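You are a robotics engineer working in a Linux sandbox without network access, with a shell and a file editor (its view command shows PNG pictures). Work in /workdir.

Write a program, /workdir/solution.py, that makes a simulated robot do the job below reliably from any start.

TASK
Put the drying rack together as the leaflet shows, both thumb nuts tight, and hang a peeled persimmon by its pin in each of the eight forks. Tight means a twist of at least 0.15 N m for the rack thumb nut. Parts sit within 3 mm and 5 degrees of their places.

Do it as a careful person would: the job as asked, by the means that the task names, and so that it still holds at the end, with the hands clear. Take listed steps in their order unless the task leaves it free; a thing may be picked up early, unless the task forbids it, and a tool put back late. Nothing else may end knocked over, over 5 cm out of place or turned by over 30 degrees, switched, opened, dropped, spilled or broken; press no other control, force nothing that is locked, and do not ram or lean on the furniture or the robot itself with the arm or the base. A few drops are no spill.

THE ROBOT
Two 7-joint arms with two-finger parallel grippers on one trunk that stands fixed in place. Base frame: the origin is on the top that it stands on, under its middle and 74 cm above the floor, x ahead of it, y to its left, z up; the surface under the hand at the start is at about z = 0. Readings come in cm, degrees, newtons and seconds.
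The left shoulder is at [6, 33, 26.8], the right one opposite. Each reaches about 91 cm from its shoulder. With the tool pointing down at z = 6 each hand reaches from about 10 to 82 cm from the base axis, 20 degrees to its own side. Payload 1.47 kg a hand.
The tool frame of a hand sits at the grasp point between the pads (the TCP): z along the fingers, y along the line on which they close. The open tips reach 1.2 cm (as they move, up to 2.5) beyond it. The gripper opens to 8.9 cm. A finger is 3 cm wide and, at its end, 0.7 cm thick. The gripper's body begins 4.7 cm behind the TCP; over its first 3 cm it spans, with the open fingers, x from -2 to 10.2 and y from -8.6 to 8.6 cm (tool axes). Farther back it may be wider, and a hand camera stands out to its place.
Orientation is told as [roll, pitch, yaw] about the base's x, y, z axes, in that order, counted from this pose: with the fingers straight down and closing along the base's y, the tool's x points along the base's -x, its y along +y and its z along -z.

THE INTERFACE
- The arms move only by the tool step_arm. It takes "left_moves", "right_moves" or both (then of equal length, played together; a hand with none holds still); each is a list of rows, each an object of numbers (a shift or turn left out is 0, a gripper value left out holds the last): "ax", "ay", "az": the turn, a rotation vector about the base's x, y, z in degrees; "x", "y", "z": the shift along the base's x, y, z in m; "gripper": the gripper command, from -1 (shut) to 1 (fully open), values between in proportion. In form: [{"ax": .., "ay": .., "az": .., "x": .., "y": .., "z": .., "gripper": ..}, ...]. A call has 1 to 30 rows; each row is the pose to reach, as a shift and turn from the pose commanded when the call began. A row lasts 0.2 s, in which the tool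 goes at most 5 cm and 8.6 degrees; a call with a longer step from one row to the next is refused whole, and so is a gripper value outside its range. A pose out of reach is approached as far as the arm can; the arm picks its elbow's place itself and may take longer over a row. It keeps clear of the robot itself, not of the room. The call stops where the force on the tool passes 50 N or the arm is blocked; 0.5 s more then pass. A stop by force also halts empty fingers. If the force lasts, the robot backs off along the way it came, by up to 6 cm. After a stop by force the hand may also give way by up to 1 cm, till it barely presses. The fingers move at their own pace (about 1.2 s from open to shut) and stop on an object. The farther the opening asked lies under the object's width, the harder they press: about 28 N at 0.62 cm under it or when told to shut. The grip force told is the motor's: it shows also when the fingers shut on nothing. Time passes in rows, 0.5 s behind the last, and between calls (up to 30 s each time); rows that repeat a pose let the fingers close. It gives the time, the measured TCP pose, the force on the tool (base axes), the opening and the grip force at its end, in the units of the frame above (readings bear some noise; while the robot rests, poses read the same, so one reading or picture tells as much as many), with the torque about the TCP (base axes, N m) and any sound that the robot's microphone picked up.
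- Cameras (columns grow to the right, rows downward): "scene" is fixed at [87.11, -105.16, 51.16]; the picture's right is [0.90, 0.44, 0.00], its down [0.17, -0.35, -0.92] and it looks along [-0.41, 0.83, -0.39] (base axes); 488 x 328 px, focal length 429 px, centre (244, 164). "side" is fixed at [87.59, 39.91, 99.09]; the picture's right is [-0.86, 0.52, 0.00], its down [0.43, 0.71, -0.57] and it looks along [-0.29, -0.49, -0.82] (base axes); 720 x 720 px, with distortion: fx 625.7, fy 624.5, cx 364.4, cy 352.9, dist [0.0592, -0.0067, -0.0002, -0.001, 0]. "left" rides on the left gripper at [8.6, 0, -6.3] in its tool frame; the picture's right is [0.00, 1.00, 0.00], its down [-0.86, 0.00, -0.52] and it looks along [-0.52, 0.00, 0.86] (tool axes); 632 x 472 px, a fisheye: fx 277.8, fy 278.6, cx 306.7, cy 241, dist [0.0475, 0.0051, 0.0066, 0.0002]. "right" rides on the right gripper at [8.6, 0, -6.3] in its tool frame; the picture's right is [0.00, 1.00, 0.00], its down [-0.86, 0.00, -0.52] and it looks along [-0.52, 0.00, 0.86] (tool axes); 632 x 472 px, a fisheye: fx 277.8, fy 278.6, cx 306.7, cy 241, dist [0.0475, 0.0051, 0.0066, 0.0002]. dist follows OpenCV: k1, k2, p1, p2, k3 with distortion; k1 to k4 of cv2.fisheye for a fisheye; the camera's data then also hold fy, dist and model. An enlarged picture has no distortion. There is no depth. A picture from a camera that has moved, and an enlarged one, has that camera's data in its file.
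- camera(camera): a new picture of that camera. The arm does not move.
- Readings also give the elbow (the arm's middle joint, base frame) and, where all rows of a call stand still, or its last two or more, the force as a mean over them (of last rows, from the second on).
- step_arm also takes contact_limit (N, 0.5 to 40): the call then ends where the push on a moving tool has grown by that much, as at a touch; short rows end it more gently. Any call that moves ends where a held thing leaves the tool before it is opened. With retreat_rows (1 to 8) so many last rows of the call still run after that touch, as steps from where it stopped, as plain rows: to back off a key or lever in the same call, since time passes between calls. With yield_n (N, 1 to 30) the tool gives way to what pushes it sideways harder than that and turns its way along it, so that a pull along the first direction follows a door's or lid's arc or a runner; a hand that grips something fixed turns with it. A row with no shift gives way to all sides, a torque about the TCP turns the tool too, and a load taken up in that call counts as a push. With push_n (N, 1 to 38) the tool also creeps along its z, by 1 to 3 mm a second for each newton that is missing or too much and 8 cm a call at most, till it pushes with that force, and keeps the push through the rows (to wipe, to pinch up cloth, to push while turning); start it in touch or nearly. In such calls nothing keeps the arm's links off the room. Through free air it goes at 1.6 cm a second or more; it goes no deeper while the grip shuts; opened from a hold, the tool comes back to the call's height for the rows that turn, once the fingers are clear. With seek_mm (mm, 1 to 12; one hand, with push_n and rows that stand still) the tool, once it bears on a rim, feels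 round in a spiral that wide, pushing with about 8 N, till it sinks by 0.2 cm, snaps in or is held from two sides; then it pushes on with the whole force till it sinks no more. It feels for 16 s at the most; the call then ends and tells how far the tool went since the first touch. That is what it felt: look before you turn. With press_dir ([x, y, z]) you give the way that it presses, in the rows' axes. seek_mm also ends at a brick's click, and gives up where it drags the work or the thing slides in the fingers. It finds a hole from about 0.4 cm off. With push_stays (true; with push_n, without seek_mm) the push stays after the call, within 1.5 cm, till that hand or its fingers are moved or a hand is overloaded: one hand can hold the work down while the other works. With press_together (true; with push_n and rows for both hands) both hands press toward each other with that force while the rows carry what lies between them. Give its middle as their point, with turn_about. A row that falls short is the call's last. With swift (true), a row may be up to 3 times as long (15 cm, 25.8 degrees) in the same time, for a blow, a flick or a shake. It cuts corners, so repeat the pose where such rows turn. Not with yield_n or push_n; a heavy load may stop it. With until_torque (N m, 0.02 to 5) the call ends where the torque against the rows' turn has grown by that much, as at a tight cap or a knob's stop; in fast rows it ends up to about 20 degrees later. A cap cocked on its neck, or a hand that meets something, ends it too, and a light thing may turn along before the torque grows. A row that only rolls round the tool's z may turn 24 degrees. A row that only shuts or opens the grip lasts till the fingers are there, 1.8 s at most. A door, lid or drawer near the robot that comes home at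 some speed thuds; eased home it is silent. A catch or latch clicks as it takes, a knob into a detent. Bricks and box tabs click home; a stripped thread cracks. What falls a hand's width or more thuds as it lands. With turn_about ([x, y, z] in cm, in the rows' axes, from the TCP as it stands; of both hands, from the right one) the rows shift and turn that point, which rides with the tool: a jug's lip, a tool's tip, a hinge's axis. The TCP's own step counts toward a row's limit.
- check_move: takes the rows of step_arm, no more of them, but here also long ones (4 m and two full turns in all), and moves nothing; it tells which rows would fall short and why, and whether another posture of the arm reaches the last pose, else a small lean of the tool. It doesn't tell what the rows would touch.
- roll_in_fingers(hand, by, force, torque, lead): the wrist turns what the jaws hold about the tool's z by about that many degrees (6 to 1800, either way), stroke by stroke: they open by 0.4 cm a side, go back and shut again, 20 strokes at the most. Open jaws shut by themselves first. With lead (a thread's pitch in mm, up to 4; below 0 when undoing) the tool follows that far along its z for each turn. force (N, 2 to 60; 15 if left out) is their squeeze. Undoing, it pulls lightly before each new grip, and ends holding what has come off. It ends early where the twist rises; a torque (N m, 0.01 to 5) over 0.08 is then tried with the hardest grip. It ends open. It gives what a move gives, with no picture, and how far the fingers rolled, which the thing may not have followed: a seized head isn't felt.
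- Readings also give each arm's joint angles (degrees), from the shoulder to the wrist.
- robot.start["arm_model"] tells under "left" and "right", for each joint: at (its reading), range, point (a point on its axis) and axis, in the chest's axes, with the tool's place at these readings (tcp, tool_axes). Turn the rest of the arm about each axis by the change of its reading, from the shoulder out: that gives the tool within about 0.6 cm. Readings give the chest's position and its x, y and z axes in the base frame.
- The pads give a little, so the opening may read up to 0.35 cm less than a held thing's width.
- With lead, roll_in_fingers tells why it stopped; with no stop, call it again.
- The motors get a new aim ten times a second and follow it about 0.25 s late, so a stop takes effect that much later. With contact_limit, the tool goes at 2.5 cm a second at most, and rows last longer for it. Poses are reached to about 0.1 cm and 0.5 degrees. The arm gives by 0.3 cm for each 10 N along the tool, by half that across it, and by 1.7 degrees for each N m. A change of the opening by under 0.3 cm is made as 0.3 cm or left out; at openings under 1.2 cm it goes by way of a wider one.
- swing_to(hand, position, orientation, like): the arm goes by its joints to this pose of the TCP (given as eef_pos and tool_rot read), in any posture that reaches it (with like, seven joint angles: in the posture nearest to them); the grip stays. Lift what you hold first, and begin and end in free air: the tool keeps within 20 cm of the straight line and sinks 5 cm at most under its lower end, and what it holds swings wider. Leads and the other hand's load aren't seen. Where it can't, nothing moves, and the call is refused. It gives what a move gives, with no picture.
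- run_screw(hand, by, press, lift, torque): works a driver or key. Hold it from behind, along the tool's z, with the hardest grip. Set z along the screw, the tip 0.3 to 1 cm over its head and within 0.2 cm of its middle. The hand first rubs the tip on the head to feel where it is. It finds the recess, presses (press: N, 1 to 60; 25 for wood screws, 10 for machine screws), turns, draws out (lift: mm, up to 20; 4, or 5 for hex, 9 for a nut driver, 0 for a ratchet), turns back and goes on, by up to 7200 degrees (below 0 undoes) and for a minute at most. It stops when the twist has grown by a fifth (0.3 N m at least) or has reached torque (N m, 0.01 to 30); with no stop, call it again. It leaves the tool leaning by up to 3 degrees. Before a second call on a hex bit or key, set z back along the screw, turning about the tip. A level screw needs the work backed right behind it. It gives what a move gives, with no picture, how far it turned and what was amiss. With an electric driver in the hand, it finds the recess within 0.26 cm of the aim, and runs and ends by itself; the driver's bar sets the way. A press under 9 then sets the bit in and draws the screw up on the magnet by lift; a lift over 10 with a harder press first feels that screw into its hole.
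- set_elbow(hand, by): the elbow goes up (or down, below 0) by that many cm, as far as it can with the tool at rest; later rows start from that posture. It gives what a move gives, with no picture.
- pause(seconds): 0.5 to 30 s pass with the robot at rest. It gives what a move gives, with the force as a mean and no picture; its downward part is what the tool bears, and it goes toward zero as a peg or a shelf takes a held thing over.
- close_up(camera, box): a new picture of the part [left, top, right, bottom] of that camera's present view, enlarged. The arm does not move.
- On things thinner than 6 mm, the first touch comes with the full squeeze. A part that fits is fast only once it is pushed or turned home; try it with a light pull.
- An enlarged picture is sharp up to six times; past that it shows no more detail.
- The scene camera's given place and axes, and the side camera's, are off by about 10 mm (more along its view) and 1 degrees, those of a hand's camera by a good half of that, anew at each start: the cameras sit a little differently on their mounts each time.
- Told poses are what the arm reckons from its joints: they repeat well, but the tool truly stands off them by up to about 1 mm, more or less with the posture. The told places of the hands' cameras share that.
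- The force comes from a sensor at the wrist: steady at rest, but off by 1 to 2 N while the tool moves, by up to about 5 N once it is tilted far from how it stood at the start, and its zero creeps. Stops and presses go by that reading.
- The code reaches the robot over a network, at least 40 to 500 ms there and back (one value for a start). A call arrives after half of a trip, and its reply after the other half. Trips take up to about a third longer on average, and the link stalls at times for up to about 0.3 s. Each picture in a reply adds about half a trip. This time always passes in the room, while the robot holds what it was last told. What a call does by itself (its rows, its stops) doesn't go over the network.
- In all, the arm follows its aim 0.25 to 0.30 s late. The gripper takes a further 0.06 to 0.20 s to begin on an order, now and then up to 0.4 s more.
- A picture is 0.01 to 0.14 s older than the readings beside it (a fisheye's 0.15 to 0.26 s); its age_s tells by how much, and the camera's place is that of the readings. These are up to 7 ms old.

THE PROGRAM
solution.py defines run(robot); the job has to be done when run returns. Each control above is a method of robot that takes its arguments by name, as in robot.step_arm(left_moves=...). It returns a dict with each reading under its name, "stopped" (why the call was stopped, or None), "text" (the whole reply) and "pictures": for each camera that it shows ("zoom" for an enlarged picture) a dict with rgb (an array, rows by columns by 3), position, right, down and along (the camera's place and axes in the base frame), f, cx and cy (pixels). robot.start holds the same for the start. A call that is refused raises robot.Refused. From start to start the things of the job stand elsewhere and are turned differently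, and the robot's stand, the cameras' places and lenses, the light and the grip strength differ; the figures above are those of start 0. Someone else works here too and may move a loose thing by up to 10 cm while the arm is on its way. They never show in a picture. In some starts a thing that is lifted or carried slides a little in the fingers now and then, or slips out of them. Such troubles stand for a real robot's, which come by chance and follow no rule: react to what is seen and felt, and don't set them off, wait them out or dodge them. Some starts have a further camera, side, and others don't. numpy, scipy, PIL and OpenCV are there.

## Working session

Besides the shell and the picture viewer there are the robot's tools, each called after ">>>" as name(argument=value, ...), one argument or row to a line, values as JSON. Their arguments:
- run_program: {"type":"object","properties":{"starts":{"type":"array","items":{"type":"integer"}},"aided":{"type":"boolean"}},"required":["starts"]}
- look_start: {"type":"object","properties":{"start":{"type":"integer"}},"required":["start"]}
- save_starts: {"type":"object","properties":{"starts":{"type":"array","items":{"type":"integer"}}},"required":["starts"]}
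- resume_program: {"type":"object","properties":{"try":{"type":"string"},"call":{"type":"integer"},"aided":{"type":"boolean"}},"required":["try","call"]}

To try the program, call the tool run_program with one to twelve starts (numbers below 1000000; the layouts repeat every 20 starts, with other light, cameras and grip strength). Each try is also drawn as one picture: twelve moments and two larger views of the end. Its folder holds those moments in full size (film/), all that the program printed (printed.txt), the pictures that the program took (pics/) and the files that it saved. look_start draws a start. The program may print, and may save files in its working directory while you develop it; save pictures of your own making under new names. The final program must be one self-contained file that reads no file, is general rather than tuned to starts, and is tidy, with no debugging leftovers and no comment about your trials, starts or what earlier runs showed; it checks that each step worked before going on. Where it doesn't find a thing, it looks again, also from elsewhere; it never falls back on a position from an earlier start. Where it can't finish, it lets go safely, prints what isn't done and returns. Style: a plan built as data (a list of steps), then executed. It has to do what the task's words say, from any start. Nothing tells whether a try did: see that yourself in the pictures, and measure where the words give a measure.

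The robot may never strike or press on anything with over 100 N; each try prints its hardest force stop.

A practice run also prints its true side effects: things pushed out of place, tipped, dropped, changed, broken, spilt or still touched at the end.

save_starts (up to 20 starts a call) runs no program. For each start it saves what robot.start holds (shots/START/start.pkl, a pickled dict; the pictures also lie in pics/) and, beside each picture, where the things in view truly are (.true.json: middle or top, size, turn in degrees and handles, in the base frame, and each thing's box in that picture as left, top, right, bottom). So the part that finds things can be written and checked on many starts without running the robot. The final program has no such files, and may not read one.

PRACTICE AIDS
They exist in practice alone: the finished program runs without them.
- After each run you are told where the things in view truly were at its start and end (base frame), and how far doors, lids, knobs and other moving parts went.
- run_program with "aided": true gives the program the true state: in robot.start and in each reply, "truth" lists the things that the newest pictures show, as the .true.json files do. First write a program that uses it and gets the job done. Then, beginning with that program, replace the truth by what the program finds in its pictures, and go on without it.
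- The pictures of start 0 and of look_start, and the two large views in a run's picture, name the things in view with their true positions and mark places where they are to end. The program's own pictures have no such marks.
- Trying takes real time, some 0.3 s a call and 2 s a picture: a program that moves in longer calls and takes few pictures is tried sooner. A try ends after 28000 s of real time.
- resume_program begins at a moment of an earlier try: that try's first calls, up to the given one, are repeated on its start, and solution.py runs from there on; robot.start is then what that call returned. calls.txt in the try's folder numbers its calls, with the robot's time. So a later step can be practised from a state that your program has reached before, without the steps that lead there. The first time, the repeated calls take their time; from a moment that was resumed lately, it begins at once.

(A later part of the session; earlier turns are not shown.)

```bash
cd /workdir; cat src/30_views.py src/35_overhead.py src/37_kinds.py
```

```text
# ------------------------------------------------------- pictures and fitting

class Lens:
    """How a camera sits off its told place: a shift and a turn in its own axes."""

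    def __init__(self):
        self.offset = Pose()


class View:
    """One picture with its camera, and the things that stand in the way in it."""

    def __init__(self, picture, lens, screens=()):
        self.rgb = np.asarray(picture["rgb"])
        axes = np.stack([picture["right"], picture["down"], picture["along"]], 1)
        left, _, right = np.linalg.svd(axes)
        self.told = Pose(picture["position"], left @ right)
        self.lens = lens
        self.screens = list(screens)
        self.focal = vec(picture["f"], picture.get("fy", picture["f"]))
        self.centre = vec(picture["cx"], picture["cy"]) - 0.5
        self.size = vec(self.rgb.shape[1], self.rgb.shape[0])
        self.model = picture.get("model")
        self.dist = picture.get("dist")
        self.smoothed = {}

    @property
    def eye(self):
        return self.told @ self.lens.offset

    def behind(self, screens):
        """The same view with more things in the way."""
        view = copy.copy(self)
        view.screens = self.screens + list(screens)
        return view

    def bent(self, angle):
        k, square_ = self.dist, angle * angle
        return angle * (1 + square_ * (k[0] + square_ * (k[1] + square_ * (k[2] + square_ * k[3]))))

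    def project(self, points):
        q = self.eye.local(points)
        if self.model == "fisheye":
            radius = np.hypot(q[..., 0], q[..., 1]) + 1e-9
            flat = q[..., :2] * (self.bent(np.arctan2(radius, q[..., 2])) / radius)[..., None]
        else:
            flat = q[..., :2] / np.maximum(q[..., 2:], 1e-3)
            if self.model == "radial":
                r2 = (flat ** 2).sum(-1, keepdims=True).clip(0, 2)
                flat = flat * (1 + r2 * (self.dist[0] + r2 * self.dist[1]))
        return self.centre + self.focal * flat

    def rays(self, pixels):
        flat = (np.asarray(pixels, float) - self.centre) / self.focal
        radius = np.linalg.norm(flat, axis=-1, keepdims=True) + 1e-9
        if self.model == "fisheye":
            angles = np.linspace(0.0, 1.5, 300)
            angle = np.interp(radius, self.bent(angles), angles)
        else:
            angle = np.arctan(radius)
        return np.concatenate([flat / radius * np.sin(angle), np.cos(angle)], -1) @ self.eye.R.T

    def on_level(self, pixels, z):
        rays, eye = self.rays(pixels), self.eye.p
        return eye + rays * (z - eye[2]) / np.minimum(rays[..., 2:], -1e-3)

    def shows(self, points, border=3.0):
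        pixels = self.project(points)
        inside = ((pixels > border) & (pixels < self.size - 1 - border)).all(-1)
        ahead = unit(self.eye.local(points))[..., 2]
        return inside & (ahead > 0.52)

    def clear(self, points, margin=0.15):
        """Which points are in the picture with no screen in front of them."""
        free = self.shows(points)
        for shape, pose in self.screens:
            index = np.flatnonzero(free)
            free[index] = ~shape.hides(pose.local(self.eye.p), pose.local(points[index]), margin)
        return free

    def uncovered(self):
        """1 where the picture shows the room and none of its screens, else 0."""
        mask = np.uint8(cv2.blur(self.rgb.max(-1), (5, 5)) > 12)
        mask[[0, 1, -2, -1]] = mask[:, [0, 1, -2, -1]] = 0
        for shape, pose in self.screens:
            for skin in shape.skins:
                points = pose.at(skin)
                pixels = self.project(points[unit(self.eye.local(points))[:, 2] > 0.2])
                if len(pixels) > 2:
                    cv2.fillConvexPoly(mask, cv2.convexHull(np.int32(np.rint(pixels))), 0)
        return np.float32(cv2.erode(mask, np.ones((5, 5), np.uint8)))

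    def sample(self, image, points):
        pixels = self.project(points).astype(np.float32)
        return cv2.remap(image, pixels[..., 0], pixels[..., 1], cv2.INTER_LINEAR, borderMode=cv2.BORDER_REPLICATE)

    def smooth(self, sigma):
        sigma = 0.7 * 1.5 ** max(0, round(math.log(max(sigma, 0.1) / 0.7, 1.5)))
        if sigma not in self.smoothed:
            self.smoothed[sigma] = cv2.GaussianBlur(self.rgb.astype(np.float32), (0, 0), sigma)
        return self.smoothed[sigma], sigma


class Traces:
    """The contrast across each visible edge sample of a placed shape, up to span to either side."""

    STEPS = 24

    def __init__(self, view, shape, pose, span):
        eye = view.eye
        index = shape.visible(pose.local(eye.p))
        self.index = index = index[view.clear(pose.at(shape.points[index]))]
        self.view, self.shape, self.span = view, shape, span
        self.points = pose.at(shape.points[index])
        self.tangents = shape.tangents[index] @ pose.R.T
        self.across = unit(np.cross(self.tangents, self.points - eye.p))
        self.weight = shape.weight[index]
        self.step = span / self.STEPS
        self.contrast = np.zeros((len(index), 2 * self.STEPS + 1))
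        if len(index):
            self.measure(view.focal[0] / np.median(np.linalg.norm(self.points - eye.p, axis=1)))

    def measure(self, scale):
        image, sigma = self.view.smooth(0.8 * self.step * scale)
        lag = max(1, round(sigma / scale / self.step))
        offsets = np.arange(-self.STEPS - lag, self.STEPS + lag + 1) * self.step
        lines = self.points[:, None] + offsets[:, None] * self.across[:, None]
        slide = 0.2 * self.shape.spacing * self.tangents[:, None]
        colour = sum(self.view.sample(image, lines + k * slide) for k in (-1, 0, 1)) / 3
        change = np.linalg.norm(colour[:, 2 * lag:] - colour[:, :-2 * lag], axis=2)
        self.contrast = change / (30.0 + np.linalg.norm(colour, axis=2).mean(1, keepdims=True))

    def rates(self, origin):
        """How far each sample moves across its edge for a twist about origin."""
        lever = np.cross(self.points - origin, self.across) * math.radians(1.0)
        return np.hstack([self.across, lever])

    def planes(self):
        """For each sample on an edge: its place in the shape, its sight plane, its weight."""
        c, offsets = self.contrast, np.arange(-self.STEPS, self.STEPS + 1) * self.step
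        peak = np.zeros_like(c, bool)
        peak[:, 1:-1] = (c[:, 1:-1] >= c[:, :-2]) & (c[:, 1:-1] > c[:, 2:]) & (c[:, 1:-1] > FAINT_EDGE)
        merit = peak * c / (c + CLEAR_EDGE) * np.exp(-(offsets / self.span) ** 2)
        rows = np.flatnonzero(peak.any(1))
        best = merit[rows].argmax(1)
        before, here, after = c[rows, best - 1], c[rows, best], c[rows, best + 1]
        shift = offsets[best] + self.step * 0.5 * (before - after) / (before - 2 * here + after - 1e-9)
        eye = self.view.eye
        normals = unit(np.cross(self.tangents[rows], self.points[rows] + shift[:, None] * self.across[rows] - eye.p))
        return self.shape.points[self.index[rows]], normals @ eye.R, self.weight[rows] * here / (here + CLEAR_EDGE)


FAINT_EDGE, CLEAR_EDGE = 0.025, 0.08


def search(shape, pose, views, moves, span):
    """The best of a grid of poses. moves lists (twist of one step, steps to either side)."""
    counts = np.stack(np.meshgrid(*[np.arange(-n, n + 1) for _, n in moves]), -1).reshape(-1, len(moves))
    twists = counts @ np.array([twist for twist, _ in moves], float)
    score, total = np.zeros(len(twists)), 1e-6
    for view in views:
        traces = Traces(view, shape, pose, span)
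        merit = traces.contrast / (traces.contrast + CLEAR_EDGE)
        merit = np.pad(merit - merit.mean(1, keepdims=True), ((0, 0), (1, 1)))
        columns = np.rint(twists @ traces.rates(pose.p).T / traces.step).astype(int) + Traces.STEPS + 1
        score += merit[np.arange(len(merit)), columns.clip(0, merit.shape[1] - 1)] @ traces.weight
        total += traces.weight.sum()
    best = score.argmax()
    return pose.nudged(twists[best]), score[best] / total


def adjust(sightings, pose, prior, stiffness, scale, lens=None):
    """Robust least squares on sight planes, for the pose and, if given, the lens's offset."""
    size = 12 if lens else 6
    for _ in range(4):
        normal, pull = np.zeros((size, size)), np.zeros(size)
        normal[:6, :6] += stiffness
        pull[:6] -= stiffness @ pose.offset_from(prior)
        for view, (points, planes, weight) in sightings:
            eye, world = view.eye, pose.at(points)
            seen, across = eye.local(world), planes @ eye.R.T
            miss = (seen * planes).sum(1)
            weight = weight * np.clip(1 - (miss / scale) ** 2, 0, 1) ** 2 / EDGE_NOISE ** 2
            rates = [across, np.cross(world - pose.p, across) * math.radians(1.0)]
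            if lens:
                rates += [-planes, -np.cross(seen, planes) * math.radians(1.0)]
            rates = np.hstack(rates)
            normal += rates.T @ (rates * weight[:, None])
            pull -= rates.T @ (miss * weight)
        if lens:
            normal[6:, 6:] += np.eye(6) / MOUNT_ERROR ** 2
            pull[6:] -= lens.offset.offset_from(Pose()) / MOUNT_ERROR ** 2
        change = np.linalg.solve(normal, pull)
        pose = pose.nudged(change[:6])
        if lens:
            lens.offset = lens.offset @ Pose(change[6:9], turn(change[9:]))
    return pose


EDGE_NOISE, MOUNT_ERROR = 0.06, 0.8


def about(pivot):
    """The matrix that takes a twist about the origin to the same twist about the pivot."""
    matrix = np.eye(6)
    matrix[:3, 3:] = np.cross(np.eye(3), pivot).T * math.radians(1.0)
    return matrix


def leeway(shift, turning, axes=np.eye(3), pivot=np.zeros(3)):
    """Stiffness of a prior from the deviations that it allows along and about three axes through a pivot."""
    stiffness = np.diag(1.0 / np.concatenate([np.broadcast_to(shift, 3), np.broadcast_to(turning, 3)]) ** 2)
    change = np.kron(np.eye(2), axes.T) @ about(pivot)
    return change.T @ stiffness @ change


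def fit(shape, pose, views, stiffness, spans=(0.3, 0.18, 0.12), prior=None):
    """The pose that lays the shape's edges on the pictures' edges."""
    prior = prior or pose
    for span in spans:
        sightings = [(view, Traces(view, shape, pose, span).planes()) for view in views]
        pose = adjust(sightings, pose, prior, stiffness, span)
    return pose


def support(shape, pose, views, within=0.06):
    """The share of the shape's visible edges that the pictures show within that distance."""
    shown, total = 0.0, 8.0
    for view in views:
        near = max(within, 0.9 * norm(pose.p - view.eye.p) / view.focal[0])
        traces = Traces(view, shape, pose, 2.5 * near)
        points, planes, weight = traces.planes()
        miss = (view.eye.local(pose.at(points)) * planes).sum(1)
        shown += weight[np.abs(miss) < near].sum()
        total += traces.weight.sum()
    return float(shown / total)


def level_moves(reach, turning):
    """A grid of shifts over the table and of turns about the vertical, for search."""
    return [([reach / 8, 0, 0, 0, 0, 0], 8), ([0, reach / 8, 0, 0, 0, 0], 8), ([0, 0, 0, 0, 0, turning / 3], 3 if turning else 0)]


ON_TABLE = leeway((1.0, 1.0, 0.03), (0.1, 0.1, 5.0))
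RESTING = leeway((0.5, 0.5, 0.15), (1.5, 1.5, 5.0))


def locate(shape, guesses, views, stiffness, reach=1.2, turning=4.5, spans=(0.3, 0.2, 0.15)):
    """The best fit that any of the guesses leads to, and its support."""
    tried = [search(shape, guess, views, level_moves(reach, turning), 1.6 * reach) for guess in guesses]
    fits = [fit(shape, pose, views, stiffness, spans) for pose, _ in sorted(tried, key=lambda pair: -pair[1])[:4]]
    return max(((pose, support(shape, pose, views)) for pose in fits), key=lambda pair: pair[1])


def calibrate(lens, views, base):
    """Finds the lens's offset and the base together. Gives the base and its support in each view."""
    sightings = []
    for view in views:
        seen, _ = search(BASE, base, [view], level_moves(2.0, 3.5), 3.2)
        seen, _ = search(BASE, seen, [view], level_moves(0.5, 1.0), 0.9)
        seen = fit(BASE, seen, [view], leeway(0.5, 1.0), (0.35, 0.25))
        sightings.append((view, Traces(view, BASE, seen, 0.2).planes()))
    prior = base
    for scale in (3.0, 1.0, 0.4):
        base = adjust(sightings, base, prior, ON_TABLE, scale, lens)
    for span in (0.25, 0.15, 0.12):
        sightings = [(view, Traces(view, BASE, base, span).planes()) for view in views]
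        base = adjust(sightings, base, prior, ON_TABLE, span, lens)
    return base, [support(BASE, base, [view]) for view in views]


# ------------------------------------------------------ finding things by colour

AREA, CELL = (16.0, 78.0, -70.0, 48.0), 0.4


def ramp(value, low, high):
    return np.clip((value - low) / (high - low), 0.0, 1.0)


def colour_layers(view):
    """Soft colour classes from ratios of the channels, which exposure leaves alone."""
    logs = np.log(view.smooth(0.7)[0] + 8.0)
    red, yellow = logs[..., 0] - logs[..., 1], logs[..., 1] - logs[..., 2]
    warmth = red + yellow
    return {
        "orange": ramp(yellow, 0.55, 0.75) * ramp(red, 0.12, 0.28),
        "red": ramp(red - yellow, 0.15, 0.35) * ramp(yellow, -0.12, -0.03),
        "green": ramp(-red, 0.1, 0.35) * ramp(yellow, 0.0, 0.15),
        "wood": ramp(warmth, 0.42, 0.7) * ramp(-yellow, -0.85, -0.65) * ramp(yellow - 0.5 * red, 0.0, 0.12)
        * ramp(red - 0.5 * yellow, -0.08, 0.04),
        "pale": ramp(-warmth, -0.3, -0.18) * ramp(logs.mean(-1) - np.median(logs), -0.2, 0.1),
        "warm": np.clip(warmth, -0.1, 0.7),
        "light": logs.mean(-1),
    }


@dataclass
class Pattern:
    """Patches (colour layer, height, outlines, weight) whose weighted means add up where a thing lies."""

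    patches: list
    yaws: range
    least: float
    apart: float


class Overhead:
    """Pictures laid over each other on level grids, one for each colour layer and height."""

    def __init__(self, views):
        self.views = views
        self.layers = [colour_layers(view) for view in views]
        self.open = [view.uncovered() for view in views]
        self.grid = np.stack(np.meshgrid(np.arange(*AREA[:2], CELL), np.arange(*AREA[2:], CELL), indexing="ij"), -1)
        self.slices = {}

    def sights(self, points):
        """For each view: where the points lie in its picture, and how well it sees them."""
        for view, uncovered in zip(self.views, self.open):
            pixels = view.project(points).astype(np.float32)
            steep = np.clip(unit(view.eye.p - points)[..., 2], 0.0, 1.0)
            yield pixels, cv2.remap(uncovered, pixels, None, cv2.INTER_LINEAR) * steep ** 3 * (steep > 0.5)

    def sees(self, points):
        return bool((sum(weight for _, weight in self.sights(points[None])) > 0.25).all())

    def slice(self, layer, z):
        if z not in self.slices:
            self.slices[z] = list(self.sights(np.dstack([self.grid, np.full(self.grid.shape[:2], z)])))
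        total = sum(weight for _, weight in self.slices[z])
        summed = sum(weight * cv2.remap(layers[layer], pixels, None, cv2.INTER_LINEAR)
                     for layers, (pixels, weight) in zip(self.layers, self.slices[z]))
        return np.float32(summed / np.maximum(total, 1e-3)), np.float32(total > 0.02)

    def mean_under(self, image, seen, outlines, yaw):
        """The mean of the image under the turned outlines, and the share of them that is seen."""
        corners = [outline @ spin(yaw)[:2, :2].T / CELL for outline in outlines]
        half = math.ceil(max(np.abs(c).max() for c in corners)) + 1
        fine = np.zeros((3 * (2 * half + 1),) * 2, np.uint8)
        cv2.fillPoly(fine, [np.int32(np.rint(3 * (c[:, ::-1] + half) + 1)) for c in corners], 255)
        kernel = cv2.resize(np.float32(fine), (2 * half + 1,) * 2, interpolation=cv2.INTER_AREA)
        total, share = (cv2.filter2D(a, -1, kernel / kernel.sum(), borderType=cv2.BORDER_CONSTANT) for a in (image * seen, seen))
        return total / np.maximum(share, 1e-3), share

    def find(self, pattern, most):
        """The best matches as (score, x, y, yaw)."""
        slices = [self.slice(layer, z) for layer, z, _, _ in pattern.patches]
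        scores = []
        for yaw in pattern.yaws:
            means, shares = zip(*(self.mean_under(*pair, patch[2], yaw) for pair, patch in zip(slices, pattern.patches)))
            score = sum(patch[3] * mean for patch, mean in zip(pattern.patches, means))
            scores.append(score * ramp(np.min(shares, 0), 0.25, 0.6))
        best, which = np.max(scores, 0), np.argmax(scores, 0)
        found = []
        while len(found) < most and best.max() > pattern.least:
            cell = np.unravel_index(best.argmax(), best.shape)
            found.append((float(best[cell]), *self.grid[cell], pattern.yaws[which[cell]]))
            best[np.linalg.norm(self.grid - self.grid[cell], axis=-1) < pattern.apart] = 0.0
        return found


def disc(radius):
    return [ring(radius, 16)]


def band(inner, outer):
    return [ring(outer, 16), ring(inner, 16)]


def frame(x, y, width):
    return [oblong(-x - width, x + width, -y - width, y + width), oblong(-x, x, -y, y)]


def mirrored(x0, x1, y0, y1):
    return [oblong(x0, x1, y0, y1), oblong(-x1, -x0, -y1, -y0)]


BASE_PATTERN = Pattern([("warm", 2.0, mirrored(-12.6, 12.6, 2.9, 6.4), -1.0),
                        ("warm", 2.0, [oblong(-13.6, 13.6, -2.0, 2.0)], 0.5),
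                        ("warm", 2.0, frame(13.2, 7.0, 1.0), 0.5)], range(0, 180, 3), 0.2, 12.0)
TRAY_PATTERN = Pattern([("light", 1.0, frame(14.4, 11.4, 1.4), -1.0),
                        ("light", 1.0, frame(16.3, 13.3, 1.4), 1.0)], range(0, 180, 3), 0.3, 20.0)
LEAFLET_PATTERN = Pattern([("pale", 0.0, [oblong(-20.5, 20.5, -12.0, -10.4)], -0.5)] + [patch for z in (1.5, 5.0, 9.0) for patch in (
    ("pale", z, [oblong(-20.5, 20.5, leaflet_front(z) - 0.4, leaflet_front(z) + 0.8)], 0.33),
    ("pale", z, [oblong(x, x + 2.5, leaflet_front(z) - 1.0, leaflet_front(z) + 1.0) for x in (-24.0, 21.5)], -0.17))],
    range(30, 150, 3), 0.4, 20.0)
RAIL_PATTERN = Pattern([("green", 1.6, [o + [x, 0] for x in FORK_PLACES for o in mirrored(-0.9, 0.9, 1.6, 5.6)], 1.0),
                        ("green", 1.6, [oblong(x - 2.4, x + 2.4, -6, 6) for x in (-8, 0, 8)], -1.0)], range(0, 180, 3), 0.3, 12.0)
STANDING_POST_PATTERN = Pattern([patch for z in (3.0, 5.0, 7.5, 10.0) for patch in
                                 (("wood", z, disc(0.8), 0.25), ("wood", z, band(1.7, 2.6), -0.25))], range(1), 0.15, 3.0)
LYING_POST_PATTERN = Pattern([("wood", 1.6, [oblong(-5, 5, -0.8, 0.8)], 1.0),
                              ("wood", 1.6, frame(5.8, 1.5, 0.8), -1.0)], range(0, 180, 6), 0.25, 4.0)
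NUT_PATTERN = Pattern([("red", 1.6, disc(1.2), 1.0), ("red", 1.6, band(2.0, 3.0), -1.0)], range(1), 0.3, 2.4)
FRUIT_PATTERN = Pattern([("orange", 2.6, band(1.0, 2.4), 1.0), ("orange", 2.6, band(3.1, 3.9), -0.6)], range(1), 0.35, 4.4)


# ------------------------------------------------------- the things of the job

FULL_OPENING, TIPS_UNDER_HEAD = 8.9, 0.3


def tip_reach(opening):
    """How far the finger tips stand beyond the TCP; the fingers swing on 5.5 cm links."""
    return math.sqrt(5.5 ** 2 - (opening / 2 - 0.9) ** 2) - 3.0


@dataclass(eq=False)
class Grip:
    """Where the finger tips' middle lies on a thing and how the tool is turned, in the thing's frame."""

    tips: Pose
    width: float
    cost: float = 0.0

    def tool(self, pose):
        return pose @ self.tips @ Pose((0.0, 0.0, -tip_reach(self.width)))


def grips(width, tips, pitch, yaws, cost=0.0):
    """Grips that lean by pitch toward tips' +x, with the camera on either side, for each yaw."""
    return [Grip(level(0, 0, 0, yaw) @ Pose(tips, turn([0, pitch, 0]) @ spin(side) @ TOOL_DOWN), width, cost)
            for yaw in yaws for side in (0, 180)]


def turned(attitude, yaws):
    return [level(0, 0, 0, yaw) @ attitude for yaw in yaws]


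@dataclass(eq=False)
class Kind:
    """A kind of part: how it looks and lies, how it is taken, and how the tool may be turned to place it."""

    name: str
    shape: Shape
    count: int
    middle: float
    period: float
    tool_yaws: tuple
    rests: list
    top_grips: list
    other_grips: list = field(default_factory=list)
    lying: Pose = None
    pinch: float = FULL_OPENING


LYING_POST = Pose((-POST_WOOD / 2, 0, 0.97), turn([0, 90, 0]))
LYING_NUT = Pose((-1.2, 0, NUT_FLATS / 2), turn([0, 90, 0]))
OVERTURNED_NUT = Pose((0, 0, NUT_HEIGHT), turn([0, 180, 0]))
LYING_FRUIT = Pose((-1.98, 0, 3.52), turn([0, 116, 0]))

POSTS = Kind(
    "post", POST, 2, POST_WOOD / 2, 90, (0, 90, 180, 270), lying=LYING_POST,
    rests=[(STANDING_POST_PATTERN, turned(Pose(), range(0, 90, 10))), (LYING_POST_PATTERN, turned(LYING_POST, (0, 180)))],
    top_grips=grips(POST_WIDTH, (0, 0, POST_WOOD - 2.2), 0, (0, 90)),
    other_grips=[grip for z in (7.0, 4.5) for x, pitch in ((0.0, 60), (0.3, 45), (-0.6, 90))
                 for grip in grips(POST_WIDTH, (x, 0, z), pitch, range(0, 360, 90), abs(pitch - 60) / 100)])
RAILS = Kind(
    "rail", RAIL, 1, RAIL_THICK / 2, 180, (0, 180),
    rests=[(RAIL_PATTERN, [level(0, 0, z) for z in (0.0, 1.0)])],
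    top_grips=grips(RAIL_WIDTH, (0, 0, 0.25), 0, (0,)) + grips(RAIL_WIDTH, (POST_PITCH, 0, 0.25), 0, (0, 180), 2.0))
NUTS = Kind(
    "thumb nut", NUT, 2, 1.2, 45, tuple(range(0, 360, 45)), lying=LYING_NUT,
    rests=[(NUT_PATTERN, turned(Pose(), range(0, 45, 9)) + turned(OVERTURNED_NUT, range(0, 45, 9))
            + turned(LYING_NUT, range(0, 360, 12)))],
    top_grips=grips(NUT_FLATS, (0, 0, 0.7), 0, range(0, 180, 45)) + grips(NUT_FLATS, (0, 0, 1.2), 0, range(0, 180, 45), 0.7),
    other_grips=[grip for x, z, pitch, cost in ((-0.3, 1.45, 60, 0.0), (0.0, 1.25, 45, 0.2), (-0.8, 1.25, 90, 0.5), (0.0, 0.6, 135, 0.0),
                                                (0.3, 0.9, 150, 0.0), (0.0, 1.55, 180, 0.5))
                 for grip in grips(NUT_FLATS, (x, 0, z), pitch, range(0, 360, 45), cost)]
    + [Grip(level(0, 0, 0, yaw) @ Pose((-0.8, 0, NUT_HEIGHT / 2), turn([0, 90, 0]) @ spin(side) @ TOOL_DOWN), NUT_HEIGHT, 0.7)
       for yaw in range(0, 360, 45) for side in (90, 270)])
FRUITS = Kind(
    "persimmon", FRUIT, 8, FRUIT_MIDDLE, 1, (90, 270), lying=LYING_FRUIT, pinch=0.3,
    rests=[(FRUIT_PATTERN, [Pose()] + turned(LYING_FRUIT, range(0, 360, 15)))],
    top_grips=grips(HEAD_WIDTH, (0, 0, FRUIT_HEIGHT - HEAD_THICK - TIPS_UNDER_HEAD), 0, range(0, 180, 30)))
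KINDS = (RAILS, FRUITS, NUTS, POSTS)


@dataclass(eq=False)
class Thing:
    """A loose part; guesses are the ways it may lie as long as it hasn't been seen from near."""

    kind: Kind
    pose: Pose
    guesses: list = field(default_factory=list)
    merit: float = 1.0

    @property
    def middle(self):
        return self.pose.at([0.0, 0.0, self.kind.middle])

    @property
    def cloud(self):
        return self.pose.at(self.kind.shape.cloud)
```

```bash
cd /workdir; cat src/40_arms.py src/50_scene.py
```

```text
# ---------------------------------------------------------------------- arms

SHOULDERS = {"left": vec(6.0, 33.0, 26.8), "right": vec(6.0, -33.0, 26.8)}
WRIST_BACK, WRIST_ASIDE, UPPER_ARM, ARM_SPAN, ARM_RADIUS = 24.7, 7.6, 29.7, 64.9, 6.0
TWIST_LIMIT = 150.0
STILL = np.zeros(6)


class Trouble(Exception):
    """A step didn't work out; the message says how."""


def tool_axes(yaw, lean=(0.0, 0.0, 0.0)):
    return turn(lean) @ spin(yaw) @ TOOL_DOWN


def yaw_and_lean(axes):
    lean = between(-UP, axes[:, 2])
    return heading((turn(-lean) @ axes @ TOOL_DOWN)[:, 0]), lean


def hand_boxes(opening):
    """The hand as boxes (x0, x1, y0, y1, z0, z1) in the tool frame: two finger ends, then the rest."""
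    tip, pad = tip_reach(opening), opening / 2
    boxes = [(-half, half, *sorted((side * (pad + inner), side * (pad + outer))), tip + z0, tip + z1)
             for half, inner, outer, z0, z1 in ((1.5, 0.0, 0.75, -2.6, 0.0), (1.5, 0.0, 1.9, -4.6, -2.6), (2.0, 0.3, 4.1, -9.0, -4.6))
             for side in (-1, 1)]
    return np.array(boxes + [(-2.0, 2.0, -5.2, 5.2, -6.3, -4.7), (-3.8, 3.8, -5.2, 5.2, -16.0, -6.3), (-6.5, -3.5, -2.2, 2.2, -15.0, -9.5),
                             (-4.6, 4.6, -4.6, 4.6, -26.0, -16.0), (3.0, 10.4, -2.2, 2.2, -10.5, -4.7)])


def box_corners(box):
    return np.array(list(itertools.product(box[0:2], box[2:4], box[4:6])))


@functools.lru_cache(maxsize=None)
def hand_screen(opening):
    """The hand as its own camera sees it."""
    shape = Shape(1.0, 1.5)
    for box in hand_boxes(opening)[:-1]:
        shape.block(box_corners(box))
    return shape.done()


class Link:
    """The robot, with its newest readings."""

    def __init__(self, robot):
        self.robot = robot
        self.readings = robot.start

    def call(self, control, **arguments):
        try:
            reply = getattr(self.robot, control)(**arguments)
        except self.robot.Refused as refusal:
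            raise Trouble(f"{control} was refused: {refusal}") from None
        if "left_eef_pos" in reply:
            self.readings = reply
        return reply


class Arm:
    """One arm with its gripper and camera. Rows count from aim, the pose last commanded."""

    def __init__(self, link, name):
        self.link, self.name = link, name
        self.shoulder = SHOULDERS[name]
        self.side = 1.0 if name == "left" else -1.0
        self.lens = Lens()
        self.optics = link.robot.start["pictures"][name]
        self.mount = self.pose.inverse() @ View(self.optics, self.lens).told
        self.aim = self.pose

    def read(self, what):
        return self.link.readings[f"{self.name}_{what}"]

    @property
    def pose(self):
        angles = Rotation.from_euler("xyz", self.read("tool_rot"), degrees=True)
        return Pose(self.read("eef_pos"), angles.as_matrix() @ TOOL_DOWN)

    @property
    def opening(self):
        return float(self.read("opening"))

    @property
    def squeeze(self):
        return float(self.read("gripper_force"))

    @property
    def force(self):
        return np.array(self.read("contact_force"), float)

    def neutral_yaw(self, p):
        """The yaw at which the last joint is in the middle of its range."""
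        return heading(p - self.shoulder) + 180.0

    def posed(self, p, twist=0.0):
        return Pose(p, tool_axes(self.neutral_yaw(np.asarray(p, float)) + twist))

    def twist(self, pose):
        return wrap(yaw_and_lean(pose.R)[0] - self.neutral_yaw(pose.p))

    def spare_reach(self, pose):
        along = pose.R[:, 2]
        wrist = pose.p - WRIST_BACK * along - self.shoulder
        depth = wrist @ along
        return ARM_SPAN - math.hypot(depth, norm(wrist - depth * along) - WRIST_ASIDE)

    def reaches(self, pose, spare=0.7):
        return self.spare_reach(pose) > spare and abs(self.twist(pose)) < TWIST_LIMIT

    def within_reach(self, p, spare=2.5):
        """The point itself, or the nearest one toward the shoulder that the tool reaches pointing down."""
        p = np.array(p, float)
        while self.spare_reach(self.posed(p)) < spare:
            p[:2] += unit((self.shoulder - p)[:2])
        return p

    def forearm(self, pose):
        """Points along the forearm, from the wrist toward the raised elbow."""
        along = pose.R[:, 2]
        back = pose.p - WRIST_BACK * along
        inward = self.shoulder - back
        wrist = back + WRIST_ASIDE * unit(inward - (inward @ along) * along)
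        way, span = unit(wrist - self.shoulder), norm(wrist - self.shoulder)
        ahead = min((span ** 2 + UPPER_ARM ** 2 - (ARM_SPAN - UPPER_ARM) ** 2) / (2 * span), UPPER_ARM)
        elbow = self.shoulder + ahead * way + math.sqrt(max(UPPER_ARM ** 2 - ahead ** 2, 0.0)) * unit(UP - way[2] * way)
        return np.linspace(wrist, elbow, 8)

    def route(self, start, goal, stride=3.5, by=()):
        """Poses from start to goal, by way of points, that never take the last joint past its stop."""
        corners = np.array([start.p, *by, goal.p])
        lengths = np.r_[0.0, np.cumsum(np.linalg.norm(np.diff(corners, axis=0), axis=1) + 1e-9)]
        turn0, turn1 = (np.r_[self.twist(pose), yaw_and_lean(pose.R)[1]] for pose in (start, goal))
        count = math.ceil(lengths[-1] / stride + (abs(turn1[0] - turn0[0]) + norm(turn1[1:] - turn0[1:])) / 7.5)
        poses = []
        for share in np.arange(1, count + 1) / count:
            p = vec(*(np.interp(share * lengths[-1], lengths, corners[:, axis]) for axis in range(3)))
            twist, *lean = turn0 + share * (turn1 - turn0)
            poses.append(Pose(p, tool_axes(self.neutral_yaw(p) + twist, lean)))
        return poses

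    def rows(self, twists, opening=None):
        names, scales = ("x", "y", "z", "ax", "ay", "az"), (0.01, 0.01, 0.01, 1, 1, 1)
        grip = {} if opening is None else {"gripper": float(np.clip(2 * opening / FULL_OPENING - 1, -1, 1))}
        return {f"{self.name}_moves": [dict(zip(names, map(float, np.multiply(twist, scales))), **grip) for twist in twists]}

    def step(self, twists, opening=None, **options):
        """Plays rows given as twists from the aim. Gives why it was stopped, or None."""
        reply = self.link.call("step_arm", **self.rows(twists, opening), **options)
        end = self.aim.nudged(np.asarray(twists[-1], float))
        if reply["stopped"] and "contact_limit" in options and norm(twists[-1][3:]) < 1e-6:
            way = unit(end.p - self.aim.p)
            self.aim = self.aim.shifted(way * (way @ (self.pose.p - self.aim.p)))
        elif reply["stopped"] or "push_n" in options or "yield_n" in options:
            self.aim = self.pose
        else:
            self.aim = end
        error = self.pose.offset_from(self.aim)
        if norm(error[:3]) > 0.4 or norm(error[3:]) > 2.5:
            self.aim = self.pose
        return reply["stopped"]

    def follow(self, poses):
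        """Goes through free air along poses that lie a row apart, and has to arrive."""
        poses = poses + poses[-1:]
        for first in range(0, len(poses), 22):
            stopped = self.step([pose.offset_from(self.aim) for pose in poses[first:first + 22]])
            if stopped:
                raise Trouble(f"the {self.name} hand was stopped: {stopped}")
        error = self.pose.offset_from(poses[-1])
        if norm(error[:3]) > 1.0 or norm(error[3:]) > 4.0:
            raise Trouble(f"the {self.name} hand fell short of its goal")

    def go(self, *goals, stride=3.5):
        poses = [self.aim]
        for goal in goals:
            poses += self.route(poses[-1], goal, stride)
        self.follow(poses[1:])

    def slide(self, p):
        """A straight move that leaves the tool's axes as they are."""
        self.follow([Pose(q, self.aim.R) for q in np.linspace(self.aim.p, p, 2 + int(norm(p - self.aim.p) / 3.5))[1:]])

    def could_go(self, *goals):
        """Whether the joints allow that way; nothing moves."""
        poses = [self.aim]
        for goal in goals:
            poses += self.route(poses[-1], goal)[::-1][::5][::-1]
        twists = [pose.offset_from(self.aim) for pose in poses[1:31]]
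        return "every row is in reach" in self.link.call("check_move", **self.rows(twists))["text"]

    def feel(self, shift, limit, stride=0.5):
        """A straight move that ends at a touch of that many newtons. Gives why it was stopped, or None."""
        count = int(np.clip(math.ceil(norm(shift) / stride), 1, 29))
        shares = [*(np.arange(1, count + 1) / count), 1.0]
        return self.step([np.r_[share * np.asarray(shift), 0, 0, 0] for share in shares], contact_limit=limit)

    def roll(self, angle, rate, **options):
        """Turns about the tool's z, clockwise as seen along the fingers."""
        count = math.ceil(abs(angle) / rate)
        return self.step([np.r_[0, 0, 0, self.aim.R[:, 2] * angle * k / count] for k in range(1, count + 1)], **options)

    def grip(self, opening):
        self.step([STILL], opening)

    def wait(self, seconds=0.5):
        self.link.call("pause", seconds=seconds)

    def screens(self):
        return [(hand_screen(round(self.opening, 1)), self.pose)]

    def wide_view(self):
        picture = self.link.call("camera", camera=self.name)["pictures"][self.name]
        return View(picture, self.lens, self.screens())

    def outlook(self, pose):
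        """A view with no picture in it, as the camera would have it with the tool at that pose."""
        view = View(self.optics, self.lens)
        view.told = pose @ self.mount
        return view

    def close_view(self, points, border=1.0):
        """An enlarged picture of the given points with some room about them."""
        whole = self.outlook(self.pose)
        points = np.asarray(points, float).reshape(-1, 3)
        pixels = whole.project(points)
        room = border * whole.focal[0] / np.linalg.norm(points - whole.eye.p, axis=1).min()
        low, high = pixels.min(0) - room, pixels.max(0) + room
        half = float(np.clip((high - low).max() / 2, 45, 200))
        middle = np.clip((low + high) / 2, half, whole.size - half)
        box = [int(v) for v in (*(middle - half), *(middle + half))]
        picture = self.link.call("close_up", camera=self.name, box=box)["pictures"]["zoom"]
        return View(picture, self.lens, self.screens())

    def unfold(self, position):
        """Swings to the position with the elbow up and the last joint mid-range."""
        outward = heading(position - self.shoulder)
        self.link.call("swing_to", hand=self.name, position=[float(v) for v in position],
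                       orientation=[0.0, 0.0, float(wrap(outward + 180.0))], like=[-self.side * outward, 0, 0, 110, 0, 75, 0])
        self.wait()
        self.aim = self.pose


# ------------------------------------------------------------ what is where

def box_gaps(points, boxes):
    """For each box, the signed distance of the nearest point."""
    if not len(points):
        return np.full(len(boxes), 99.0)
    out = np.maximum(boxes[:, 0::2] - points[:, None], points[:, None] - boxes[:, 1::2])
    return (np.linalg.norm(np.maximum(out, 0.0), axis=2) + np.minimum(out.max(2), 0.0)).min(0)


def gaps(cloud, pose, boxes, floor=0.0):
    """For each box that rides with the pose, how far it keeps from the cloud and from the floor."""
    points = pose.local(cloud)
    points = points[((points > boxes[:, 0::2].min(0) - 5.0) & (points < boxes[:, 1::2].max(0) + 5.0)).all(1)]
    lowest = pose.p[2] + np.minimum(boxes[:, 0::2] * pose.R[2], boxes[:, 1::2] * pose.R[2]).sum(1)
    return box_gaps(points, boxes), lowest - floor


@dataclass(eq=False)
class Place:
    """Where a part belongs in the base's frame, the offset it is brought in from, and where it was last seen there."""

    name: str
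    kind: Kind
    seat: np.ndarray
    approach: np.ndarray
    seen: Pose = None


class Scene:
    """The base, the trays, the leaflet, and the loose and the placed parts."""

    def __init__(self, places):
        self.places = places
        self.base = None
        self.trays, self.leaflets, self.loose = [], [], []
        self.mistaken = []

    def placed(self, kind=None):
        return [place for place in self.places if place.seen and kind in (None, place.kind)]

    def mounted(self, but=None):
        """The leaflet and the placed parts, as shapes with their poses."""
        return [(LEAFLET, pose) for pose in self.leaflets] + [
            (place.kind.shape, self.base @ place.seen) for place in self.placed() if place is not but]

    def solids(self, but=None):
        return [(BASE, self.base), *((TRAY, pose) for pose in self.trays), *self.mounted(but),
                *((thing.kind.shape, thing.pose) for thing in self.loose if thing is not but)]

    def cloud(self, but=None, above=0.0):
        points = np.vstack([pose.at(shape.cloud) for shape, pose in self.solids(but)])
        return points[points[:, 2] > above]

    def screens(self, p, but=None):
        """What may stand in the way of a look at that point."""
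        return [(shape, pose) for shape, pose in self.solids(but) if shape is LEAFLET
                or shape is not TRAY and np.linalg.norm(pose.at(shape.cloud[::7]) - p, axis=1).min() < 14.0]

    def floor(self, p):
        tops = [(self.base, (14.0, 7.5), BASE_TOP)] + [(tray, (15.3, 12.3), TRAY_FLOOR) for tray in self.trays]
        return next((top for pose, half, top in tops if (np.abs(pose.local(p)[:2]) < half).all()), 0.0)

    def find_base(self, views):
        found = Overhead([view.behind((LEAFLET, pose) for pose in self.leaflets) for view in views]).find(BASE_PATTERN, 1)
        if not found:
            raise Trouble("the rack's base isn't to be seen")
        _, x, y, yaw = found[0]
        self.base = level(x, y, 0.0, self.base.yaw + wrap(yaw - self.base.yaw, 180.0) if self.base else yaw)

    def find_furniture(self, views):
        overhead = Overhead(views)
        for poses, shape, pattern, most in ((self.leaflets, LEAFLET, LEAFLET_PATTERN, 1), (self.trays, TRAY, TRAY_PATTERN, 2)):
            found = [locate(shape, [level(x, y, 0.0, yaw)], views, ON_TABLE, 1.2, 3.0, (0.5, 0.3))[0]
                     for _, x, y, yaw in overhead.find(pattern, most)]
            poses[:] = found + [old for old in poses if all(norm(old.p - new.p) > 20.0 for new in found)][:most - len(found)]

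    def follow_base(self, views):
        """Finds the base anew if it no longer shows where it was."""
        if support(BASE, self.base, [view.behind(self.mounted()) for view in views], 0.2) < 0.35:
            before = self.base
            self.find_base(views)
            options = []
            for guess in (before, self.base):
                self.base = guess
                options.append(locate(BASE, [guess], [view.behind(self.mounted()) for view in views], ON_TABLE, 1.5))
            self.base = max(options, key=lambda pair: pair[1])[0]

    def find_loose(self, views, held=None):
        """Replaces the loose parts by those that the views show; each kind hides what lies behind it from the next."""
        views = [view.behind(self.mounted()) for view in views]
        before, self.loose = self.loose, []
        for kind in KINDS:
            wanted = kind.count - len(self.placed(kind)) - (held is kind)
            if not wanted:
                continue
            overhead, found = Overhead(views), []
            for thing in sorted(self.candidates(kind, overhead, wanted), key=lambda thing: -thing.merit):
                if len(found) < wanted and all(norm(thing.middle - other.middle) > 2.4 for other in found):
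                    found.append(thing)
            unseen = [thing for thing in before if thing.kind is kind and not overhead.sees(thing.middle[None])]
            self.loose += (found + unseen)[:wanted]
            views = [view.behind((kind.shape, thing.pose) for thing in found) for view in views]

    def candidates(self, kind, overhead, wanted):
        for pattern, attitudes in kind.rests:
            for score, x, y, yaw in overhead.find(pattern, wanted + 2):
                spot = vec(x, y, self.floor(vec(x, y, 0.0)))
                guesses = [level(*spot, yaw) @ attitude for attitude in attitudes]
                nearest = sorted(overhead.views, key=lambda view: norm(view.eye.p - spot))[:3]
                pose, shown = locate(kind.shape, guesses, nearest, RESTING)
                thing = Thing(kind, pose, guesses, score * shown)
                thing.merit *= 0.3 ** sum(wrong is kind and norm(thing.middle - p) < 2.0 for wrong, p in self.mistaken)
                yield thing

    def agrees_with(self, view):
        """Whether the base and the loose parts that lie in full view show where they are thought to be."""
        for but, shape, pose in [(None, BASE, self.base)] + [(thing, thing.kind.shape, thing.pose) for thing in self.loose]:
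            seen = view.behind(self.mounted() if but is None else self.screens(pose.p, but))
            points = pose.at(shape.points[shape.visible(pose.local(view.eye.p))])
            if norm(pose.p - view.eye.p) < 40.0 and seen.clear(points).mean() > 0.7 and support(shape, pose, [seen], 0.2) < 0.3:
                return False
        return True
```

```bash
cd /workdir; cat src/60_planning.py src/80_plan.py
```

```text
# ------------------------------------------------------------------ planning

EMPTY_HAND_HEIGHT = 23.0


@dataclass
class Hold:
    """A part in a hand: its pose in the tool frame, and the grip it was taken with."""

    arm: Arm
    kind: Kind
    grip: Grip
    pose: Pose

    def tool(self, pose):
        """The tool pose that brings the part to that pose."""
        return pose @ self.pose.inverse()

    @property
    def now(self):
        return self.arm.pose @ self.pose


def backed(pose, distance):
    return pose.shifted(-distance * pose.R[:, 2])


def clearance(arm, pose, opening, cloud, floor=0.0):
    """How far the hand and forearm keep from the cloud; the finger ends, which are placed best, need less."""
    beside, over = gaps(cloud, pose, hand_boxes(opening), floor)
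    if over[:2].min() < 0.1 or over[2:].min() < 0.5:
        return -1.0
    forearm = arm.forearm(pose)
    arm_gap = min(np.linalg.norm(cloud[::3, None] - forearm, axis=2).min(initial=99.0), forearm[:, 2].min()) - ARM_RADIUS
    return min(beside[:2].min() + 0.4, beside[2:].min(), arm_gap)


def workable(pose):
    """Whether the fingers point down enough and close about level."""
    return pose.R[2, 2] < -0.45 and abs(pose.R[2, 1]) < 0.35


def strain(arm, pose):
    """A cost for poses near the ends of the arm's range."""
    return (abs(arm.twist(pose)) / TWIST_LIMIT) ** 2 + 0.1 * max(0.0, 5.0 - arm.spare_reach(pose))


def grasps(scene, arm, thing, grips_):
    """The grips that the arm can come at freely, each with the opening to come with, best first."""
    floor = scene.floor(thing.middle)
    cloud = scene.cloud(thing, floor + 0.25)
    found = []
    for grip in grips_:
        pose = grip.tool(thing.pose)
        if not workable(pose) or not all(arm.reaches(backed(pose, d)) for d in (0.0, 5.0)):
            continue
        for spare, cost in ((2.0, 0.0), (1.0, 0.6)):
            room = min(clearance(arm, backed(pose, d), grip.width + spare, cloud, floor) for d in (0.0, 2.5, 5.0))
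            if room > 0.55:
                found.append((cost + grip.cost + strain(arm, pose) - 2.0 * min(room, 1.5), grip, grip.width + spare))
    return [entry[1:] for entry in sorted(found, key=lambda entry: entry[0])]


def vantage(scene, arm, shape, pose, but, height):
    """A tool pose, that high over a thing or higher, with a free view of it."""
    points = pose.at(shape.cloud[::5])
    middle, cloud, screens = points.mean(0), scene.cloud(None, 3.0), scene.screens(pose.p, but)
    options = []
    for rise, twist in itertools.product((0.0, 4.0, 8.0, 14.0), range(-120, 121, 40)):
        tool = arm.posed(arm.within_reach([*middle[:2], points[:, 2].max() + height + rise]), twist)
        if clearance(arm, tool, FULL_OPENING, cloud) > 2.5:
            shown = arm.outlook(tool).behind(screens + [(hand_screen(FULL_OPENING), tool)]).clear(points).mean()
            options.append((4.0 * shown - 0.1 * rise - 0.3 * strain(arm, tool), tool))
    if not options:
        raise Trouble("there is no room to look from")
    return max(options, key=lambda option: option[0])[1]


def way_to(scene, arm, goal, hold=None):
    """Poses that lead up, across and down to the goal; a part is carried no higher than it has to be."""
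    start, cloud = arm.aim, scene.cloud(None, 1.6)
    corners = [scene.base.at([21.0 * x, 13.0 * y, 0.0]) for x, y in ((1, 1), (1, -1), (-1, -1), (-1, 1))]
    detours = [[]] + ([[corners[(i + k * turn_) % 4] for k in range(count)] for i in range(4)
                       for count, turn_ in ((1, 1), (2, 1), (2, -1))] if hold else [])
    lowest = max(start.p[2], goal.p[2]) if hold else max(min(start.p[2], goal.p[2]), EMPTY_HAND_HEIGHT)
    options = []
    for rise, detour in itertools.product(np.arange(0.0, 22.0, 1.5), detours):
        points = [start.p, *detour, goal.p]
        options.append((sum(norm((b - a)[:2]) for a, b in zip(points, points[1:])) + 12.0 * rise, lowest + rise, detour))

    def free(pose):
        if not arm.reaches(pose, 0.3) or clearance(arm, pose, arm.opening, cloud) < 2.0:
            return False
        return not hold or min(gap.min() for gap in gaps(cloud, pose @ hold.pose, hold.kind.shape.boxes, 3.0)) > 1.2

    def raised(pose, z):
        high = Pose([*pose.p[:2], max(z, pose.p[2])], pose.R)
        while arm.spare_reach(high) < min(0.7, arm.spare_reach(pose)):
            high = high.shifted(0.5 * unit((arm.shoulder - high.p) * [1, 1, 0]))
        return high

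    for _, z, detour in sorted(options, key=lambda option: option[0]):
        first, last = raised(start, z), raised(goal, z)
        across = arm.route(first, last, by=[arm.within_reach([*p[:2], z], 1.0) for p in detour])
        if all(free(pose) for pose in across[::-1]):
            return arm.route(start, first, 2.5) + across + arm.route(last, goal, 2.5)
    raise Trouble(f"there is no free way for the {arm.name} hand")


def free_spots(scene, radius, avoid):
    """Level spots between the trays and in them with nothing within radius, the roomiest first."""
    outline = ConvexHull(np.vstack([pose.at(shape.cloud)[:, :2] for shape, pose in scene.solids() if shape in (TRAY, BASE)]))
    cloud = np.vstack([scene.cloud(None, TRAY_FLOOR + 0.1), *avoid])[:, :2]
    grid = np.array(list(itertools.product(np.arange(*AREA[:2], 2.0), np.arange(*AREA[2:], 2.0))))
    grid = grid[(grid @ outline.equations[:, :2].T + outline.equations[:, 2]).max(1) < -2.0]
    room, _ = cKDTree(cloud).query(grid)
    return [(vec(*grid[i], scene.floor(vec(*grid[i], 0.0))), room[i]) for i in np.argsort(-room) if room[i] > radius]


def landings(scene, arm, kind, held, attitude, avoid):
    """Poses on free spots at which a part held that way can be set down in that attitude, best first."""
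    radius = np.linalg.norm(attitude.at(kind.shape.cloud)[:, :2], axis=1).max() + 1.5
    spots = []
    for spot, room in free_spots(scene, radius, avoid):
        if all(norm(spot - other) > 3.5 for other, _ in spots):
            spots.append((spot, room))
    rolls = [0] if attitude.tilt < 1 else range(0, 360, max(kind.period, 15))
    attitudes = [a for a in (attitude @ level(0, 0, 0, roll) for roll in rolls) if workable(a @ held.inverse())]
    options = []
    for (spot, room), rest, yaw in itertools.product(spots[:16], attitudes, range(0, 360, 30)):
        pose = level(*spot, yaw) @ rest
        tool = pose @ held.inverse()
        if arm.reaches(tool, 2.0):
            far = max(norm((spot - shoulder)[:2]) for shoulder in SHOULDERS.values())
            outward = tool.R[:, 2] @ unit((spot - arm.shoulder) * [1, 1, 0])
            options.append((strain(arm, tool) + 0.3 * max(0.0, far - 66.0) - 0.3 * min(room - radius, 4.0) - outward, pose, tool))
    for _, pose, tool in sorted(options, key=lambda option: option[0]):
        floor = scene.floor(pose.p)
        if clearance(arm, tool.shifted(0.15 * UP), 4.5, scene.cloud(None, floor + 0.25), floor) > 1.0:
            yield pose


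def seats(scene, arm, place, held):
    """The ways, in the base's frame, in which the arm can seat a part held that way, best first."""
    cloud, options = scene.cloud(None, 3.0), []
    for tool_yaw in place.kind.tool_yaws:
        yaw = Pose(R=tool_axes(tool_yaw) @ held.R).yaw
        seat = level(*place.seat, round(yaw / place.kind.period) * place.kind.period)
        tool = scene.base @ seat.shifted(place.approach) @ held.inverse()
        if arm.reaches(tool) and arm.reaches(scene.base @ seat @ held.inverse()) and clearance(arm, tool, 4.0, cloud) > 1.0:
            facing = tool.R[:, 0] @ scene.base.R @ unit(place.approach)
            options.append((strain(arm, tool) + 0.4 * facing, seat))
    return [seat for _, seat in sorted(options, key=lambda option: option[0])]


def effort(scene, arm, thing, place):
    """A cost for bringing the thing to the place with that arm."""
    there = scene.base.at(place.seat + place.approach)
    lift = place.kind.top_grips[0].tool(Pose()).p
    at_thing, at_place = (arm.spare_reach(arm.posed(p + lift)) for p in (thing.pose.p + 5.0 * UP, there))
    return (norm((thing.middle - there)[:2]) + 4.0 * max(0.0, 6.0 - min(at_thing, at_place))
            + 1000.0 * (at_thing < 0.8) + 200.0 * (at_place < 0.8) + 100.0 * max(0.0, 0.25 - thing.merit) / 0.25)


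# ------------------------------------------------------------------ the plan

ATTEMPTS = 8


@dataclass
class Step:
    text: str
    place: Place
    action: object


def rack_places():
    ends = list(zip(("first", "second"), (-POST_PITCH, POST_PITCH)))
    hanging = RAIL_SEAT + FORK_TOP - (FRUIT_HEIGHT - HEAD_THICK)
    return ([Place(f"the {name} socket", POSTS, vec(x, 0, BASE_TOP), 4.6 * UP) for name, x in ends]
            + [Place("the posts", RAILS, vec(0, 0, RAIL_SEAT), 4.3 * UP)]
            + [Place(f"the {name} stud", NUTS, vec(x, 0, RAIL_SEAT + RAIL_THICK), 2.6 * UP) for name, x in ends]
            + [Place(f"fork {number} of the {name} side", FRUITS, vec(x, side * FORK_SEAT, hanging), vec(0, side * 5.5, 1.8))
               for name, side in (("first", -1), ("second", 1)) for number, x in enumerate(FORK_PLACES, 1)])


def make_plan(places):
    puts = {POSTS: Job.set_post, RAILS: Job.lay_rail, NUTS: Job.start_nut, FRUITS: Job.hang}
    plan = []
    for place in places:
        plan.append(Step(f"a {place.kind.name} at {place.name}", place, functools.partial(Job.mount, put=puts[place.kind])))
        if place.kind is NUTS:
            plan.append(Step(f"tightening the nut on {place.name}", place, Job.tighten))
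    return plan


def carry_out(job, step):
    for attempt in range(ATTEMPTS):
        try:
            if attempt:
                job.recover(attempt - 1)
            step.action(job, step.place)
            return True
        except Trouble as trouble:
            print(f"{step.text}: {trouble}")
    return False


def run(robot):
    places = rack_places()
    job = Job(robot, places)
    job.unfold_arms()
    job.find_parts(0)
    for step in make_plan(places):
        if not carry_out(job, step):
            break
    job.park(job.arm)
```

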